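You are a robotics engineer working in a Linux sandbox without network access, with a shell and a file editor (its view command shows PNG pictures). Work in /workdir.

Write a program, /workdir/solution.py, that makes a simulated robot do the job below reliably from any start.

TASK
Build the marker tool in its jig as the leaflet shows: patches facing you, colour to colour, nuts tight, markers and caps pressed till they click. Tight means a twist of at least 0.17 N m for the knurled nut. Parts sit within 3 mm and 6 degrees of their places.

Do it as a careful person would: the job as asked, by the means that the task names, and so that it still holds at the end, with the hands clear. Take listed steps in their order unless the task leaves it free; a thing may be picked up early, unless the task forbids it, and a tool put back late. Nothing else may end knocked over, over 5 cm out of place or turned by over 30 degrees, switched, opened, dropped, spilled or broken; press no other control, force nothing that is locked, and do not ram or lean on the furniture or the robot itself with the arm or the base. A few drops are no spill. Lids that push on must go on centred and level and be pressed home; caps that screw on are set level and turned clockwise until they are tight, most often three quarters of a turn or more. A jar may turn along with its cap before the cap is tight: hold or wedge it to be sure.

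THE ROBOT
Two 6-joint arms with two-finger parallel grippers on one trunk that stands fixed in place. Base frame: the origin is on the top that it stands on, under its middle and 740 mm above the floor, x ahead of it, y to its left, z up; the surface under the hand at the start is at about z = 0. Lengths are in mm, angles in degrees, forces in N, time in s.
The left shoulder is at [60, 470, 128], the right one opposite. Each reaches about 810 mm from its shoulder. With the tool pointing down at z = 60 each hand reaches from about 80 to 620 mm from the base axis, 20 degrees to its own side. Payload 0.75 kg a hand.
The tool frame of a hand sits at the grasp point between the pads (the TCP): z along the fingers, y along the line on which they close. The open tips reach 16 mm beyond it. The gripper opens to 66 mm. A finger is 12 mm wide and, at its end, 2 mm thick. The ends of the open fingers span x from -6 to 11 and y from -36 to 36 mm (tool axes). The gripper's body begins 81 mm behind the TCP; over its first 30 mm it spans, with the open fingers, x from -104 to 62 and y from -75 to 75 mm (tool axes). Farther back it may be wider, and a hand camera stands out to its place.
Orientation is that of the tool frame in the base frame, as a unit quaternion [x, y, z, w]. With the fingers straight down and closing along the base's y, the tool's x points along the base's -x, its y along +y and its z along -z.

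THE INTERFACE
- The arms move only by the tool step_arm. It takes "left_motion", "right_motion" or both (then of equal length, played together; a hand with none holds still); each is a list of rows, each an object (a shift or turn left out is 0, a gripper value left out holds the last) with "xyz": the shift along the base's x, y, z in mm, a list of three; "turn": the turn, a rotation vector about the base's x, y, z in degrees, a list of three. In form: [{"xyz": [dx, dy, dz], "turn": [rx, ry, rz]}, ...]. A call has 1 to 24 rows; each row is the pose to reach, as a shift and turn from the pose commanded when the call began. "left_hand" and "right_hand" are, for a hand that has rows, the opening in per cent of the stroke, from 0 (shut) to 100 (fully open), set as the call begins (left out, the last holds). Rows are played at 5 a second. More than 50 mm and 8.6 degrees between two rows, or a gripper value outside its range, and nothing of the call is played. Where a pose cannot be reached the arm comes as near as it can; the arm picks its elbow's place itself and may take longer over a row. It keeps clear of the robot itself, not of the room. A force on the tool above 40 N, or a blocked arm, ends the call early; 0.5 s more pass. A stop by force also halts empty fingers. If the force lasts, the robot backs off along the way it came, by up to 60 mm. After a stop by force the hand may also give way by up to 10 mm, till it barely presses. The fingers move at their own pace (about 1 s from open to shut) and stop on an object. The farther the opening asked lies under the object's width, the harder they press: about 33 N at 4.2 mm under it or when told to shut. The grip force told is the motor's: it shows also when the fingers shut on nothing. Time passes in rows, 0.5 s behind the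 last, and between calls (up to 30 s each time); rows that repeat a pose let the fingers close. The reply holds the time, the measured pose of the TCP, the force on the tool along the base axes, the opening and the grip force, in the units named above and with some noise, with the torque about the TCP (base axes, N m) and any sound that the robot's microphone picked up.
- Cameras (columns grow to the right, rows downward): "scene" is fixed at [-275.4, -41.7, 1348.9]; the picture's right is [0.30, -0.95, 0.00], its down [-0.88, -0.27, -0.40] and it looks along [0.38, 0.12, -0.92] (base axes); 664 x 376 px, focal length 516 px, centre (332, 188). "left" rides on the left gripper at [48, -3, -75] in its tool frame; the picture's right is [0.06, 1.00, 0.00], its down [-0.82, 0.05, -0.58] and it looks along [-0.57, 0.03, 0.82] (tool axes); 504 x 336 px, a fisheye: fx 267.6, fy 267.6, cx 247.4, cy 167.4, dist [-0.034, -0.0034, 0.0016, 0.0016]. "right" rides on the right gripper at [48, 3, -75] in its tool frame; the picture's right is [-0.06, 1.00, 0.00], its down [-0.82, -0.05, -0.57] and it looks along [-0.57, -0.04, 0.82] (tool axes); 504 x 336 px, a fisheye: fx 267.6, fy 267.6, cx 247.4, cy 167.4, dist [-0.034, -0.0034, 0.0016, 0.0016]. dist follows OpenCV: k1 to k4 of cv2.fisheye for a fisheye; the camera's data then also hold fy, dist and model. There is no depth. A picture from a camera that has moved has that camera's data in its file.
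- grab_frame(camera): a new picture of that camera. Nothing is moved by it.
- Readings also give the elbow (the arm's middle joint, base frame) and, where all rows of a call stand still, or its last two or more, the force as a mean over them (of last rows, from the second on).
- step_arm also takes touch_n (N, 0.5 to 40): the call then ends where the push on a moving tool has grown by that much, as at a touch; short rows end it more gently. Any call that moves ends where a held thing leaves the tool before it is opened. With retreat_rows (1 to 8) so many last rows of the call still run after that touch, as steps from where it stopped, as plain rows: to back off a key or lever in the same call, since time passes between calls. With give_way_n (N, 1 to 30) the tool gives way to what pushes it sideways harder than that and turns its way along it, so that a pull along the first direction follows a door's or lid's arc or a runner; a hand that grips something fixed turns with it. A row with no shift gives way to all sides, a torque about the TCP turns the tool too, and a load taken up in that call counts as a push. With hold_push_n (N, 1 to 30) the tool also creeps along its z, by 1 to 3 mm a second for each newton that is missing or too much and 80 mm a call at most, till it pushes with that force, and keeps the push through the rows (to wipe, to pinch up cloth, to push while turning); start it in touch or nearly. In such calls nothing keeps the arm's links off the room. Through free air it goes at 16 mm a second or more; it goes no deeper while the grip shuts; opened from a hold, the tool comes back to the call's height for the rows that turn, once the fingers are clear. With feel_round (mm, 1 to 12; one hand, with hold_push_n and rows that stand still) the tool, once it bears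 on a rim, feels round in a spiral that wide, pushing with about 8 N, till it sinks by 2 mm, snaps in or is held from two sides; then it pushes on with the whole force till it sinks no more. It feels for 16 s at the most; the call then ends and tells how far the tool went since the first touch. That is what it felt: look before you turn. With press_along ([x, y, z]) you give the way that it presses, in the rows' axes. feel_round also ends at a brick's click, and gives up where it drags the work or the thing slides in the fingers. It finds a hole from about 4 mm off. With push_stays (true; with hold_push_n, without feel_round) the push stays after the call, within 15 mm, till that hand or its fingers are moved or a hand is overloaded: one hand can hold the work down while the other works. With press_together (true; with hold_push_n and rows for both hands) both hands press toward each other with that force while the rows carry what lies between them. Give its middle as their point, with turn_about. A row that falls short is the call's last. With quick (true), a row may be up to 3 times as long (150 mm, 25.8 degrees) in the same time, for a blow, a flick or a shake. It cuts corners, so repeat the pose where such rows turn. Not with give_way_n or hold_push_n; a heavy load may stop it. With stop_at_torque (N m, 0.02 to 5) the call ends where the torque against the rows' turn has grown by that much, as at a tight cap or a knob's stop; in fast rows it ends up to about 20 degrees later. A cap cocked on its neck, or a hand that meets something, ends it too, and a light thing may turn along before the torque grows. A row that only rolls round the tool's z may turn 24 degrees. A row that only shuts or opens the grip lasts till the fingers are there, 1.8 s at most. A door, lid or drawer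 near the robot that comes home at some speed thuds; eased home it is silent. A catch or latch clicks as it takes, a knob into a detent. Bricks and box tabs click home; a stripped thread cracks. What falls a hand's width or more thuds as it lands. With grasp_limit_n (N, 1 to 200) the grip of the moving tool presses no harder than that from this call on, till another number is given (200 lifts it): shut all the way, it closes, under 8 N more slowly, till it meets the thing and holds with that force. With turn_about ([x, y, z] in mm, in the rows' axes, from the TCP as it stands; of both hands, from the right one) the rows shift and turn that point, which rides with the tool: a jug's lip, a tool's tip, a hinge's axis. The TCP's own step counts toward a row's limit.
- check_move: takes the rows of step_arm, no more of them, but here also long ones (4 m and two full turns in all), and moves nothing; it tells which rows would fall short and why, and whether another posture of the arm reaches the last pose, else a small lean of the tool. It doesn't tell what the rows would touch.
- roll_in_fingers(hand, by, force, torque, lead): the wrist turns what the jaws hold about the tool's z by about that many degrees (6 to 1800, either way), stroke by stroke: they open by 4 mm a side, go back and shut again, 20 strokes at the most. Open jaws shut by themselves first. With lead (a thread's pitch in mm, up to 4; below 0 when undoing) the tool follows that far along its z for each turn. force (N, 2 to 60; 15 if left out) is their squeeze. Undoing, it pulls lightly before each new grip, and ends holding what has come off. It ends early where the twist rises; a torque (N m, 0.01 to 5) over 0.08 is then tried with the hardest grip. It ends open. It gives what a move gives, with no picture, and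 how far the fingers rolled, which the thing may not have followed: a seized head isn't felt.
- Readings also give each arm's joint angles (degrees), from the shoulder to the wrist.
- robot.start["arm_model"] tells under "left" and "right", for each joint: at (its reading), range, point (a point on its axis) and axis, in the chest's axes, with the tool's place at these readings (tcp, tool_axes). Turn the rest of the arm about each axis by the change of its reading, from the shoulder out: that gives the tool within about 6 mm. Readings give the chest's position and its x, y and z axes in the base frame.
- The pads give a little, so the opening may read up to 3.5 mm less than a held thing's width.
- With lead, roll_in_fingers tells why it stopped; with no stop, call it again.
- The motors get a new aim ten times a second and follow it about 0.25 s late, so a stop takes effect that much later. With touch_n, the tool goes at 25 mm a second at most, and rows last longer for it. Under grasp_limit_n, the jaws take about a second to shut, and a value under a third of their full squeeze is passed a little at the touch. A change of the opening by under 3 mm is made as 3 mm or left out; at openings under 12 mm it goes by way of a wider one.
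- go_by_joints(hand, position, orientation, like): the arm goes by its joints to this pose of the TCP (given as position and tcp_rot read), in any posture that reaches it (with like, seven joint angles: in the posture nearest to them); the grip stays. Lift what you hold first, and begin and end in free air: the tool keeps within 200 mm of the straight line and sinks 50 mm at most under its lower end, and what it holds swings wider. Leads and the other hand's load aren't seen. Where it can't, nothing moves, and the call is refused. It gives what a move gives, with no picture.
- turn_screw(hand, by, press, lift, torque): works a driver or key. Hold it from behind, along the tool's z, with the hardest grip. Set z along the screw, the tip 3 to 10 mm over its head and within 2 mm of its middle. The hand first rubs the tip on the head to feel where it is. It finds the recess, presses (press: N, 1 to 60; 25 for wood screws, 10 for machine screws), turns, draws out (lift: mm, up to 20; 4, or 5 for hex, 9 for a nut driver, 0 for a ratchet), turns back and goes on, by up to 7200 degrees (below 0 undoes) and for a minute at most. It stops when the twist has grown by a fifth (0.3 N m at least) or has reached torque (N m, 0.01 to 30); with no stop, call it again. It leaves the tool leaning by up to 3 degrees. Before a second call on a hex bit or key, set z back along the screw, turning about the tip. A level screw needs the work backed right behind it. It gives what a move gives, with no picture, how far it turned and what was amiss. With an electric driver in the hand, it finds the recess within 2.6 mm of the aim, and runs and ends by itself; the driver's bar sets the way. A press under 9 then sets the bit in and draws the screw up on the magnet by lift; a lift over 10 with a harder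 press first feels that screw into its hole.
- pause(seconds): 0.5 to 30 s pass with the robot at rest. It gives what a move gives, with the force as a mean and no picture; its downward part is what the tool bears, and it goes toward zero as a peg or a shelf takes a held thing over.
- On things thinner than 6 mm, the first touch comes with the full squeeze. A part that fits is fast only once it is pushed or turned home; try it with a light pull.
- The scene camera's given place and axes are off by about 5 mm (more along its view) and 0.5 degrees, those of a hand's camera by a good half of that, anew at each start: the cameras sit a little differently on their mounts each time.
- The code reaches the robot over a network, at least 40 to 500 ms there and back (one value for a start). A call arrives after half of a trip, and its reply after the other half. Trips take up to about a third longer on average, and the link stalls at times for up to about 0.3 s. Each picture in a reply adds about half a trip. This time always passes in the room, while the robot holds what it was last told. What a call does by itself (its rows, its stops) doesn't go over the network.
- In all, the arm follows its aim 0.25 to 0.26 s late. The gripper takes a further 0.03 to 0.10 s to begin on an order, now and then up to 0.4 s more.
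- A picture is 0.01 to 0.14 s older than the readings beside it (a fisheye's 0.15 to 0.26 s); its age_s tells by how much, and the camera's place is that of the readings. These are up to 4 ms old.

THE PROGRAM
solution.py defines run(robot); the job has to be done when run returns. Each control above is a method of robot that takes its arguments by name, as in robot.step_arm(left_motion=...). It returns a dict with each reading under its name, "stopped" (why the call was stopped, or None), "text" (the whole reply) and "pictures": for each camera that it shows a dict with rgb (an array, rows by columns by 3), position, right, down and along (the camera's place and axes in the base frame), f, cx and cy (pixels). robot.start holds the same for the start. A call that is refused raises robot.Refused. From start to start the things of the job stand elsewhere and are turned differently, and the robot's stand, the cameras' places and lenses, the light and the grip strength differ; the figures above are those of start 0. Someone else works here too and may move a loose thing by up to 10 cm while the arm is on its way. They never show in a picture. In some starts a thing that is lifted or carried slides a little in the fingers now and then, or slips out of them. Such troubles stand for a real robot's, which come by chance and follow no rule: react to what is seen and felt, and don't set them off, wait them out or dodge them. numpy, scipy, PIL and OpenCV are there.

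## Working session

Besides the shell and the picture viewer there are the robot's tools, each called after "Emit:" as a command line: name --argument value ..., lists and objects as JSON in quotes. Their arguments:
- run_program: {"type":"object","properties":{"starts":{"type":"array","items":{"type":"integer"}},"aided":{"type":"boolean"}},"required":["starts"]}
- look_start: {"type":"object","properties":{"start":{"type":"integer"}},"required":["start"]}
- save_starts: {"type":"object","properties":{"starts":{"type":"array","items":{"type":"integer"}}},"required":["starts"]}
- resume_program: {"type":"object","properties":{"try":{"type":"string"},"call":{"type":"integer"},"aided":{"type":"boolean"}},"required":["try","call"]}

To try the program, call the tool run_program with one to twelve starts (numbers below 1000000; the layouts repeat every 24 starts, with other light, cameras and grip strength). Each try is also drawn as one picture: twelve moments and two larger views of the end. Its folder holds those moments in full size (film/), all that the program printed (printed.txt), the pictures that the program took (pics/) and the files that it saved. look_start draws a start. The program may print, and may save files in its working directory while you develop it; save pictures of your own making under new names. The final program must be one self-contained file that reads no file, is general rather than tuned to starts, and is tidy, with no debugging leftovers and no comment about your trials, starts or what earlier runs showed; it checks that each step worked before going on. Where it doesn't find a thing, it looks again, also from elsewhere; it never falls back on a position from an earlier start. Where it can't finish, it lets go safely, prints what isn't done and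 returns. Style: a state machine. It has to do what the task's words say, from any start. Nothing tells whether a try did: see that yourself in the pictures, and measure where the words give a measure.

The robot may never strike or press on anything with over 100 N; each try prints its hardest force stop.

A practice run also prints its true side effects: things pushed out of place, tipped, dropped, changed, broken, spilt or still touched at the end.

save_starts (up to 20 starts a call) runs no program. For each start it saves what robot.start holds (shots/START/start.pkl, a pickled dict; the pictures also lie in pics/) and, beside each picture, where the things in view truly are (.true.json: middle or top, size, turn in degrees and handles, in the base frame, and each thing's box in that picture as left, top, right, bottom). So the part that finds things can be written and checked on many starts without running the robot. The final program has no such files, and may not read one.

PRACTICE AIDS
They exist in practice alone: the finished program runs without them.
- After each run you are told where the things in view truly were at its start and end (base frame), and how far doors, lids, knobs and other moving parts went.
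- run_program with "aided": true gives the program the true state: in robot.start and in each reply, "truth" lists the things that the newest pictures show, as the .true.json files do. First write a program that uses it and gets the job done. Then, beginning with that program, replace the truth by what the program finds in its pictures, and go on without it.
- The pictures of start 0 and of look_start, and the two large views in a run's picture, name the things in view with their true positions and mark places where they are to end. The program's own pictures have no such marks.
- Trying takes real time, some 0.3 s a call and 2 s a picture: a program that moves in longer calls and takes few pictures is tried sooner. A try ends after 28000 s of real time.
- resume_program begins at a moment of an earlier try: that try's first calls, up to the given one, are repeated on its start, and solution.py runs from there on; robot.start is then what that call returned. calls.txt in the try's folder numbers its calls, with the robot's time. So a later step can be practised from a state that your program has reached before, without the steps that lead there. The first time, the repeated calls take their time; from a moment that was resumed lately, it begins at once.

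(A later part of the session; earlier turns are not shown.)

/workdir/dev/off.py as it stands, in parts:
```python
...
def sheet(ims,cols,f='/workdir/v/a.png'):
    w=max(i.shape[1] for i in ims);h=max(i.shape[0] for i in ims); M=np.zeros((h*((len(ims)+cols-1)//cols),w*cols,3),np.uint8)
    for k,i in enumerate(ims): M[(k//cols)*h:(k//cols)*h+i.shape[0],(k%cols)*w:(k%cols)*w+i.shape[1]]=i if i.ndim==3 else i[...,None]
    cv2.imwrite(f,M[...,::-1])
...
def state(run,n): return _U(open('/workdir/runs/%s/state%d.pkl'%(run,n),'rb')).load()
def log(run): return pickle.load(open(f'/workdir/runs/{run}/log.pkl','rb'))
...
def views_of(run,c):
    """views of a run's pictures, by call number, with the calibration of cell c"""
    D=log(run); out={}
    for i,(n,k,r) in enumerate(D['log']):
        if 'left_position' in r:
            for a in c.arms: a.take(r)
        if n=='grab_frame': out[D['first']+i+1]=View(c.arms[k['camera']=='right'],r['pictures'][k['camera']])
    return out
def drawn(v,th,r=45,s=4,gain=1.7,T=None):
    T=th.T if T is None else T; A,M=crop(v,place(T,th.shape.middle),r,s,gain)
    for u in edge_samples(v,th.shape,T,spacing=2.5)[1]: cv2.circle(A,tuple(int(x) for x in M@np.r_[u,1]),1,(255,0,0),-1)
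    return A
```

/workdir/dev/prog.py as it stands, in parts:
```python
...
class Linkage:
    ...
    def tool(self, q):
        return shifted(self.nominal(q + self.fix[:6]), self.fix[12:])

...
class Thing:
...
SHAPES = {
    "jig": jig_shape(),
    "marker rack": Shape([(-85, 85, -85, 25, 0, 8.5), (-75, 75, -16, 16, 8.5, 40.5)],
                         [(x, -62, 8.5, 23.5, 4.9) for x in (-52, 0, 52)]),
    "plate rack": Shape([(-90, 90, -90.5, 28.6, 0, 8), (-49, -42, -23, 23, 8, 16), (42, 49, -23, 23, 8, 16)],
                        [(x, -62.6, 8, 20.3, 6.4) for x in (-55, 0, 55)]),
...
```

Emit:
resume_program --try "014_start43" --call 99

```text
start 43: the program ran to its end; ended at 360 s after 85 calls; force stops 0; side effects: head spring is still touched; picture: runs/019_start43/film.png
truly, at the start (base frame, mm): tool housing middle [368.0, 206.0, 49.0], turned -38.0 degrees; retaining plate middle [312.0, 497.0, 21.0], turned -88.0 degrees; coil spring middle [193.0, 495.0, 10.0], turned 87.0 degrees; orange plunger middle [157.0, 275.0, 25.0], turned 104.0 degrees; coil spring middle [417.0, 457.0, 15.0], turned 174.0 degrees; purple plunger middle [372.0, 315.0, 25.0], turned -138.0 degrees; coil spring middle [492.0, 497.0, 15.0], turned -133.0 degrees; teal plunger middle [182.0, 417.0, 25.0], turned 27.0 degrees; orange marker middle [418.0, -76.0, 69.0], turned 74.0 degrees; orange marker cap middle [372.0, 76.0, 8.0], turned -20.0 degrees; purple marker middle [404.0, -126.0, 69.0], turned 74.0 degrees; purple marker cap middle [107.0, 155.0, 8.0], turned -159.0 degrees; teal marker middle [433.0, -26.0, 69.0], turned 74.0 degrees; teal marker cap middle [165.0, 100.0, 8.0], turned -32.0 degrees; knurled nut middle [229.0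, -99.0, 8.0], turned 116.0 degrees; knurled nut middle [247.0, -46.0, 8.0], turned -99.0 degrees
truly, at the end (base frame, mm): tool housing middle [270.0, 215.0, 59.0], turned -90.0 degrees; retaining plate middle [312.0, 497.0, 21.0], turned -88.0 degrees; coil spring middle [193.0, 495.0, 10.0], turned 87.0 degrees; orange plunger middle [157.0, 275.0, 25.0], turned 104.0 degrees; coil spring middle [417.0, 457.0, 15.0], turned 174.0 degrees; purple plunger middle [372.0, 315.0, 25.0], turned -138.0 degrees; coil spring middle [272.0, 215.0, 122.0], turned 171.0 degrees; teal plunger middle [182.0, 417.0, 25.0], turned 27.0 degrees; orange marker middle [418.0, -76.0, 69.0], turned 74.0 degrees; orange marker cap middle [372.0, 76.0, 8.0], turned -20.0 degrees; purple marker middle [404.0, -126.0, 69.0], turned 74.0 degrees; purple marker cap middle [107.0, 155.0, 8.0], turned -159.0 degrees; teal marker middle [433.0, -26.0, 69.0], turned 74.0 degrees; teal marker cap middle [165.0, 100.0, 8.0], turned -32.0 degrees; knurled nut middle [229.0, -99.0, 8.0], turned 116.0 degrees; knurled nut middle [247.0, -46.0, 8.0], turned -99.0 degrees
  pick spring [-1.   0.4  0.   0.   0.   0. ] 0.68
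  pick spring [0. 0. 0. 0. 0. 0.] 0.7
  grip 19.6 [-0.74  1.28 -0.4  -0.52 -0.23 -0.07]
  anchor [-0.4   0.8   0.67  0.08 -0.16 -0.17] 0.6
  anchor [-0.24  0.8   0.45  0.06 -0.12 -0.18] 0.61
  aligned False [-1.14 -1.24  3.43] [-0.29  0.21  0.32]
[130 t=238] aligned
(0, 0) [-0.74 -1.64  3.43] -> [-0.73 -1.45 -1.27] [ 2.5 -1.9 15.1] 
   feel [ -2.09   0.84 -17.46  -0.52  -0.56   0.42] 16 it sank and bears again, or is held from two sides
(0, 1) [0.19 1.1  3.33] -> [ 0.13  0.79 -4.17] [ 0.2 -1.3  8.9] 
   feel [ -0.21   0.68 -17.7    0.18  -0.13  -0.56] 4 it sank and bears again, or is held from two sides
(-1, 0) [-1.07  0.75  2.42] -> [-1.74 -0.56 -3.68] [ 1.6 -1.2 12.4] 
   feel [ -1.89   2.49 -17.56  -0.46  -0.72   0.06] 11 it sank and bears again, or is held from two sides
(0, -1) [ 0.28 -0.76  3.23] -> [ 0.44 -0.91 -3.98] [ 0.6 -2.4 10.7] 
   feel [ -1.72   1.93 -17.67  -0.37  -0.5    0.67] 10 it sank and bears again, or is held from two sides
(2, 0) [ 1.8  -0.09  3.73] -> [ 1.78  0.37 -3.98] [ 0.7 -1.   5.3] 
(0, 2.5) [0.01 2.25 3.74] -> [-0.53  3.36 -2.67] [-1.  -0.2 11.6] 
   feel [ -1.22  -1.36 -17.58   0.41  -0.72  -0.67] 14 it sank and bears again, or is held from two sides
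(0, -2.5) [ 0.55 -1.98  2.32] -> [-0.38 -4.08 -4.28] [ 1.7  0.3 10.2] 
   feel [  1.07   2.16 -17.5   -0.5    0.54  -0.05] 12 it sank and bears again, or is held from two sides
real 117 s cpu 4 s
```

```bash
cd /workdir/dev; cat > t22.py <<'E'
from off import *
run=sorted(glob.glob('/workdir/runs/019*'))[-1].split('/')[-1]
c=state('016_start43',129); V=views_of(run,c); D=log(run); ims=[]
for n,v in V.items():
    a=D['log'][n-D['first']-1][2]['_arms'][0]
    if a['load']=='spring':
        th=Thing('spring',SHAPES['spring'],v.tool@a['hold']); ims.append(drawn(v,th,52,3))
sheet(ims,5)
E
python3 t22.py
```

```text
(no output)
```

View /workdir/v/a.png

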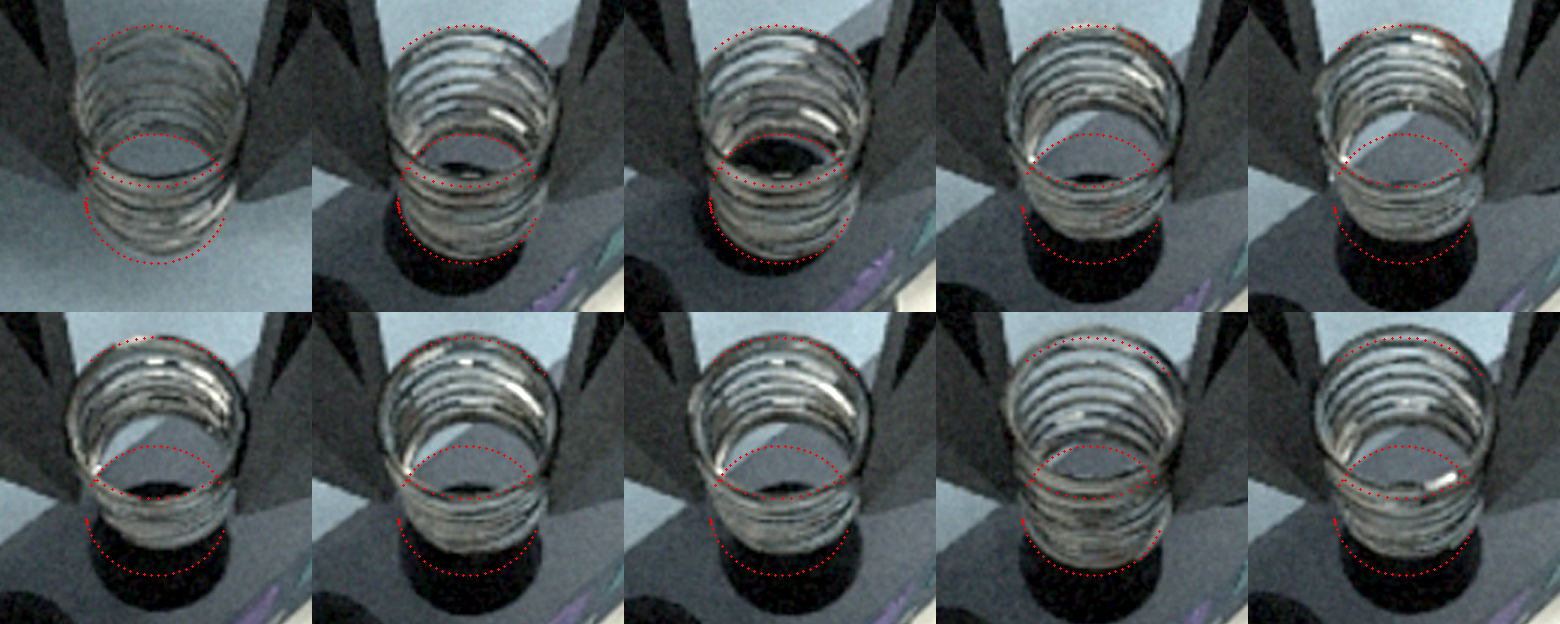

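```bash
cd /workdir; ls; wc -l src/*.py dev/*.py
```

```text
dev
pics
runs
shots
solution.py
src
start0
v
   215 src/a_core.py
   141 src/b_arm.py
   189 src/c_view.py
   131 src/d_shapes.py
   113 src/e_fit.py
    40 src/f_parts.py
   115 src/g_room.py
   374 src/h_find.py
   121 src/i_grasp.py
   131 src/k_cell.py
    99 src/l_hands.py
    62 dev/ba.py
     5 dev/build.py
    16 dev/cam0.py
    38 dev/dims.py
    12 dev/e1.py
    48 dev/e2.py
    21 dev/e3.py
    44 dev/e4.py
    10 dev/e5.py
    37 dev/fitk.py
    45 dev/harness.py
    27 dev/kin0.py
    74 dev/lib0.py
    20 dev/mont.py
    93 dev/off.py
    25 dev/ortho.py
  1669 dev/prog.py
   391 dev/t.py
     6 dev/t1.py
    12 dev/t10.py
    34 dev/t11.py
     3 dev/t12.py
    10 dev/t13.py
    26 dev/t14.py
    20 dev/t15.py
    13 dev/t16.py
    16 dev/t17.py
     9 dev/t18.py
     7 dev/t2.py
     8 dev/t20.py
    27 dev/t21.py
     8 dev/t22.py
     5 dev/t3.py
    18 dev/t4.py
    14 dev/t5.py
    19 dev/t6.py
    28 dev/t7.py
    24 dev/t8.py
     6 dev/t9.py
     7 dev/truth.py
     5 dev/wd.py
    19 dev/x1.py
    16 dev/x2.py
    47 dev/xlib.py
  4713 total
```

```bash
cd /workdir; cat src/a_core.py src/b_arm.py
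```

```text
import itertools
import math

import cv2
import numpy as np
from scipy import ndimage
from scipy.spatial.transform import Rotation

cv2.setNumThreads(1)

# ------------------------------------------------------------------ geometry
# Lengths are in mm and angles in degrees; a pose is a 4 x 4 matrix.

EX, EY, EZ = np.eye(3)


class Trouble(Exception):
    """A step did not work out and may be tried again."""


def unit(v):
    v = np.asarray(v, float)
    return v / (np.linalg.norm(v, axis=-1, keepdims=True) + 1e-12)


def norm(v):
    return float(np.linalg.norm(v))


def wrap(angle, period=360.0):
    return (angle + period / 2) % period - period / 2


def heading(angle):
    return np.array([math.cos(math.radians(angle)), math.sin(math.radians(angle)), 0.0])


def azimuth(v):
    return math.degrees(math.atan2(v[1], v[0]))


def angle_between(a, b):
    return math.degrees(math.atan2(norm(np.cross(a, b)), float(np.dot(a, b))))


def turn(vector):
    """Rotation matrix of a rotation vector."""
    return cv2.Rodrigues(np.radians(np.asarray(vector, float)))[0]


def turn_of(R):
    """Rotation vector of a rotation matrix."""
    return Rotation.from_matrix(R).as_rotvec(degrees=True)


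def turn_onto(a, b):
    """The least rotation that takes direction a to direction b."""
    axis = np.cross(a, b)
    if norm(axis) < 1e-9:
        axis = np.cross(a, EX if abs(a[0]) < 0.9 else EY)
    return turn(unit(axis) * angle_between(a, b))


def pose(p=(0, 0, 0), R=None):
    T = np.eye(4)
    T[:3, 3] = p
    if R is not None:
        T[:3, :3] = R
    return T


def flat_pose(x, y, z=0.0, yaw=0.0):
    return pose((x, y, z), turn(EZ * yaw))


def inverse(T):
    return pose(-T[:3, :3].T @ T[:3, 3], T[:3, :3].T)


def place(T, points):
    return np.asarray(points, float) @ T[:3, :3].T + T[:3, 3]


def shifted(T, shift):
    return pose(T[:3, 3] + shift, T[:3, :3])


def twisted(T, twist, about=None):
    """T shifted by twist[:3] and turned by twist[3:] about a point."""
    about = T[:3, 3] if about is None else about
    R = turn(twist[3:])
    return pose(about + R @ (T[:3, 3] - about) + twist[:3], R @ T[:3, :3])


def twist_between(A, B):
    return np.r_[B[:3, 3] - A[:3, 3], turn_of(B[:3, :3] @ A[:3, :3].T)]


def yaw_of(T):
    return azimuth(T[:3, 0])


def tool_turn(look, lean=0.0, toward=None):
    """Fingers down with the camera looking along a heading, then leant toward a heading."""
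    toward = look if toward is None else toward
    down = np.c_[-heading(look), heading(look + 90), -EZ]
    return turn(-lean * heading(toward + 90)) @ down


# ---------------------------------------------------------------- kinematics

UPPER_ARM = np.array([60.0, 0.0, 300.0])
FOREARM, HAND = 300.0, 200.0
TOOL_AXES = np.array([[0, 0, 1.0], [0, 1, 0], [-1, 0, 0]])
JOINT_RANGE = np.array([[-175, 175], [-104, 70], [18, 178], [-175, 175], [-105, 126], [-175, 175.0]])
FRICTION_LAG = np.array([0.22, 0.95, 0.42, 0.16, 0.24, 0.2])


def about(axis, angle):
    c, s = math.cos(math.radians(angle)), math.sin(math.radians(angle))
    if axis == 0:
        return np.array([[1, 0, 0], [0, c, -s], [0, s, c]])
    if axis == 1:
        return np.array([[c, 0, s], [0, 1, 0], [-s, 0, c]])
    return np.array([[c, -s, 0], [s, c, 0], [0, 0, 1]])


class Linkage:
    """An arm's nominal kinematics, and the corrections that make them true.

    The corrections are six joint offsets, a shift and a turn of the camera on
    its mount (tool axes) and a shift of the arm's base.
    """

    def __init__(self, side):
        self.sign = -1.0 if side == "left" else 1.0
        self.shoulder = np.array([60.0, -470.0 * self.sign, 127.8])
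        along = np.array([0, 0, 1.0]) @ about(1, 35.0)
        self.mount = pose((48.0, 3.0 * self.sign, -75.0),
                          about(2, 3.5 * self.sign) @ np.c_[EY, np.cross(along, EY), along])
        self.fix = np.zeros(15)

    def chain(self, q):
        """The tool's pose, and a point on each joint's axis with its direction."""
        g = self.sign
        R1 = about(2, g * q[0])
        R2 = R1 @ about(1, q[1])
        R3 = R2 @ about(1, q[2] - 90)
        R4 = R3 @ about(0, g * q[3])
        R5 = R4 @ about(1, q[4])
        R6 = R5 @ about(0, g * q[5])
        elbow = self.shoulder + R2 @ UPPER_ARM
        wrist = elbow + R3[:, 0] * FOREARM
        points = np.array([self.shoulder, self.shoulder, elbow, wrist, wrist, wrist])
        axes = np.array([g * EZ, R1[:, 1], R1[:, 1], g * R3[:, 0], R4[:, 1], g * R5[:, 0]])
        return pose(wrist + R6[:, 0] * HAND, R6 @ TOOL_AXES), points, axes

    def nominal(self, q):
        return self.chain(q)[0]

    def jacobian(self, q, point):
        """Shift of a point and turn of the tool for a degree of each joint."""
        _, points, axes = self.chain(q)
        return np.vstack([np.radians(np.cross(axes, point - points)).T, axes.T])

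    def refine(self, q, T):
        """The joint angles next to q that give the nominal pose T."""
        for _ in range(2):
            now = self.nominal(q)
            J = self.jacobian(q, now[:3, 3])
            q = q + np.linalg.solve(J.T @ J + 1e-3 * np.eye(6), J.T @ twist_between(now, T))
        return q

    def tool(self, q):
        return shifted(self.nominal(q + self.fix[:6]), self.fix[12:])

    def true_mount(self):
        return twisted(self.mount, self.fix[6:12])

    def camera(self, q):
        return self.tool(q) @ self.true_mount()

    def camera_jacobian(self, q):
        """Twist of the camera about its own place for each correction."""
        tool = self.tool(q)
        J = np.zeros((6, 15))
        J[:, :6] = self.jacobian(q + self.fix[:6], (tool @ self.true_mount())[:3, 3] - self.fix[12:])
        J[:3, 6:9] = J[3:, 9:12] = tool[:3, :3]
        J[:3, 12:] = np.eye(3)
        return J

    def solutions(self, T, margin=3.0):
        """All joint readings within range at which the tool truly has the pose T."""
        g, upper = self.sign, norm(UPPER_ARM)
        w = T[:3, 3] - self.fix[12:] - T[:3, 2] * HAND - self.shoulder
        d, flat = norm(w), math.hypot(w[0], w[1])
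        if not 40 < d < upper + FOREARM - 0.5:
            return []
        crook = math.degrees(math.atan2(UPPER_ARM[0], UPPER_ARM[2]))
        rise = math.atan2(w[2], flat) + math.acos((upper ** 2 + d * d - FOREARM ** 2) / (2 * upper * d))
        q2 = 90 - math.degrees(rise) - crook
        q3 = 180 + crook - math.degrees(math.acos((upper ** 2 + FOREARM ** 2 - d * d) / (2 * upper * FOREARM)))
        M = (about(2, azimuth(w)) @ about(1, q2 + q3 - 90)).T @ T[:3, :3] @ TOOL_AXES.T
        q5 = math.degrees(math.acos(min(1.0, max(-1.0, M[0, 0]))))
        q4, q6 = azimuth((-M[2, 0], M[1, 0])), azimuth((M[0, 2], M[0, 1]))
        found = []
        for a, b, c in ((q4, q5, q6), (q4 + 180, -q5, q6 + 180)):
            q = np.array([g * azimuth(w), q2, q3, wrap(g * a), b, wrap(g * c)]) - self.fix[:6]
            if np.all(q > JOINT_RANGE[:, 0] + margin) and np.all(q < JOINT_RANGE[:, 1] - margin):
                found.append(q)
        return found

    def solve(self, T, near, margin=1.0):
        found = self.solutions(T, margin)
        return min(found, key=lambda q: norm(q - near)) if found else None


# -------------------------------------------------------------------- motion

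class Arm(Linkage):
    """Moves one arm in true coordinates, making up for its joints' friction."""

    def __init__(self, cell, side):
        super().__init__(side)
        self.cell, self.side = cell, side
        self.lag = np.array([-FRICTION_LAG, FRICTION_LAG])
        self.way = np.zeros(6, int)
        self.reading_bias, self.cast = [], np.zeros(2, np.float32)
        self.q = self.width = self.force = self.torque = self.read = None
        self.take(cell.robot.start)
        self.aim = self.aim_q = self.astray = None
        self.forget_aim()
        self.opening, self.load, self.hold = 100.0, None, None

    def take(self, reply):
        get = lambda name: reply[f"{self.side}_{name}"]
        self.read = pose(get("position"), Rotation.from_quat(get("tcp_rot")).as_matrix())
        self.q = self.refine(np.delete(np.array(get("joint angles"), float), 2), self.read)
        self.width = get("width")
        self.force = np.array(reply.get(f"{self.side}_mean force", get("force")))
        self.torque = np.array(get("ft_torque"))

    @property
    def T(self):
        return self.tool(self.q)

    def forget_aim(self):
        """After a stop or a push the robot aims somewhere near the pose that it measures."""
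        self.aim, self.aim_q, self.astray = self.read, self.q.copy(), np.ones(6, bool)

    def rows(self, poses):
        twists = [twist_between(self.aim, T) for T in poses]
        return [{"xyz": t[:3].tolist(), "turn": t[3:].tolist()} for t in twists]

    def play(self, aims, width=None, **options):
        """Commands joint aims as they are, row by row. Returns the last reply."""
        if width is not None:
            self.opening = float(np.clip(width / 0.66, 0, 100))
            options[f"{self.side}_hand"] = self.opening
        reply = None
        for first in range(0, len(aims), 24):
            part = aims[first:first + 24]
            poses = [self.nominal(q) for q in part]
            reply = self.cell.call("step_arm", **{f"{self.side}_motion": self.rows(poses)}, **options)
            if reply["stopped"] or "out of reach" in reply["text"]:
                self.forget_aim()
                reply["stopped"] = reply["stopped"] or "out of reach"
                break
            self.aim, self.aim_q = poses[-1], part[-1]
        if "hold_push_n" in options:
            self.forget_aim()
        return reply

    def subdivide(self, aims, speed):
        """Joint aims with rows put in so that no step is longer than speed allows."""
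        out, last = [], self.aim_q
        for q in aims:
            fine = [self.nominal(last + (q - last) * t) for t in np.linspace(0, 1, 5)]
            steps = [twist_between(a, b) for a, b in zip(fine, fine[1:])]
            need = 4 * max(max(norm(s[:3]) / speed, norm(s[3:]) / 7.6) for s in steps)
            count = max(1, math.ceil(max(need, np.abs(q - last).max() / 12)))
            out += [last + (q - last) * (i + 1) / count for i in range(count)]
            last = q
        return out

    def lead(self, path):
        """The aims that bring the joints along a path in spite of their friction."""
        aims, last, lead = [], self.q, self.aim_q - self.q
        for q in path:
            moving = np.abs(q - last) > 0.04
            self.way = np.where(moving, q > last, self.way)
            lead = np.where(moving, self.lag[self.way, np.arange(6)], lead)
            last = np.where(moving, q, last)
            aims.append(last + lead)
        return aims

    def follow(self, path, speed=42.0, rest=1, free=True, width=None, **options):
        """Goes through joint readings. In free air it learns how far the joints trail."""
        before = self.q if len(path) < 2 else path[-2]
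        aims = self.subdivide(self.lead(path), speed)
        start = self.q.copy()
        reply = self.play(aims + aims[-1:] * rest, width, **options)
        if reply["stopped"]:
            if free:
                raise Trouble(f"the {self.side} arm was stopped: {reply['stopped']}")
            return reply
        if free and rest:
            self.learn((np.abs(self.q - start) > 0.12) & (np.abs(path[-1] - before) > 0.04))
        return reply

    def learn(self, moved):
        """From how far the joints that moved now trail: their lag or, if that was unsure, their aim."""
        joints = np.arange(6)
        change = moved * (self.aim_q - self.q - self.lag[self.way, joints])
        self.lag[self.way, joints] += 0.6 * change * ~self.astray
        self.lag[1 - self.way, joints] += 0.4 * change * ~self.astray
        self.aim_q = self.aim_q - change * self.astray
        self.aim, self.astray = self.nominal(self.aim_q), self.astray & ~moved

    def line(self, T, start=None, step=20.0):
        """Joint readings along the straight line to T, or None where there are none."""
        q = self.q if start is None else start
        first = self.tool(q)
        twist = twist_between(first, T)
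        count = max(1, math.ceil(max(norm(twist[:3]) / step, norm(twist[3:]) / 6)))
        path = []
        for i in range(count):
            new = self.solve(twisted(first, twist * (i + 1) / count), q)
            if new is None or np.abs(new - q).max() > 45:
                return None
            path.append(new)
            q = new
        return path

    def move(self, T, speed=30.0, **options):
        path = self.line(T, step=0.8 * speed)
        if path is None:
            raise Trouble(f"the {self.side} arm has no straight way")
        return self.follow(path, speed + 14, **options)

    def miss(self, T, point=(0, 0, 0)):
        """How far a point of the tool is from where it would be with the tool at T."""
        return place(T, point) - place(self.T, point)

    def settle(self, T, point=(0, 0, 0), side=0.5, height=1.0, tries=6):
        """Corrects the pose until the tool's point is within the given bounds."""
        for _ in range(tries):
            miss = self.miss(T, point)
            if norm(miss[:2]) < side and abs(miss[2]) < height and norm(twist_between(self.T, T)[3:]) < 1.0:
                return True
            self.move(T)
        return False

    def grip(self, width, rows=1, **options):
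        """Works the fingers with the joints aimed at the middle of their friction, where they don't creep."""
        return self.play([self.q + self.lag.mean(0)] * rows, width, **options)
```

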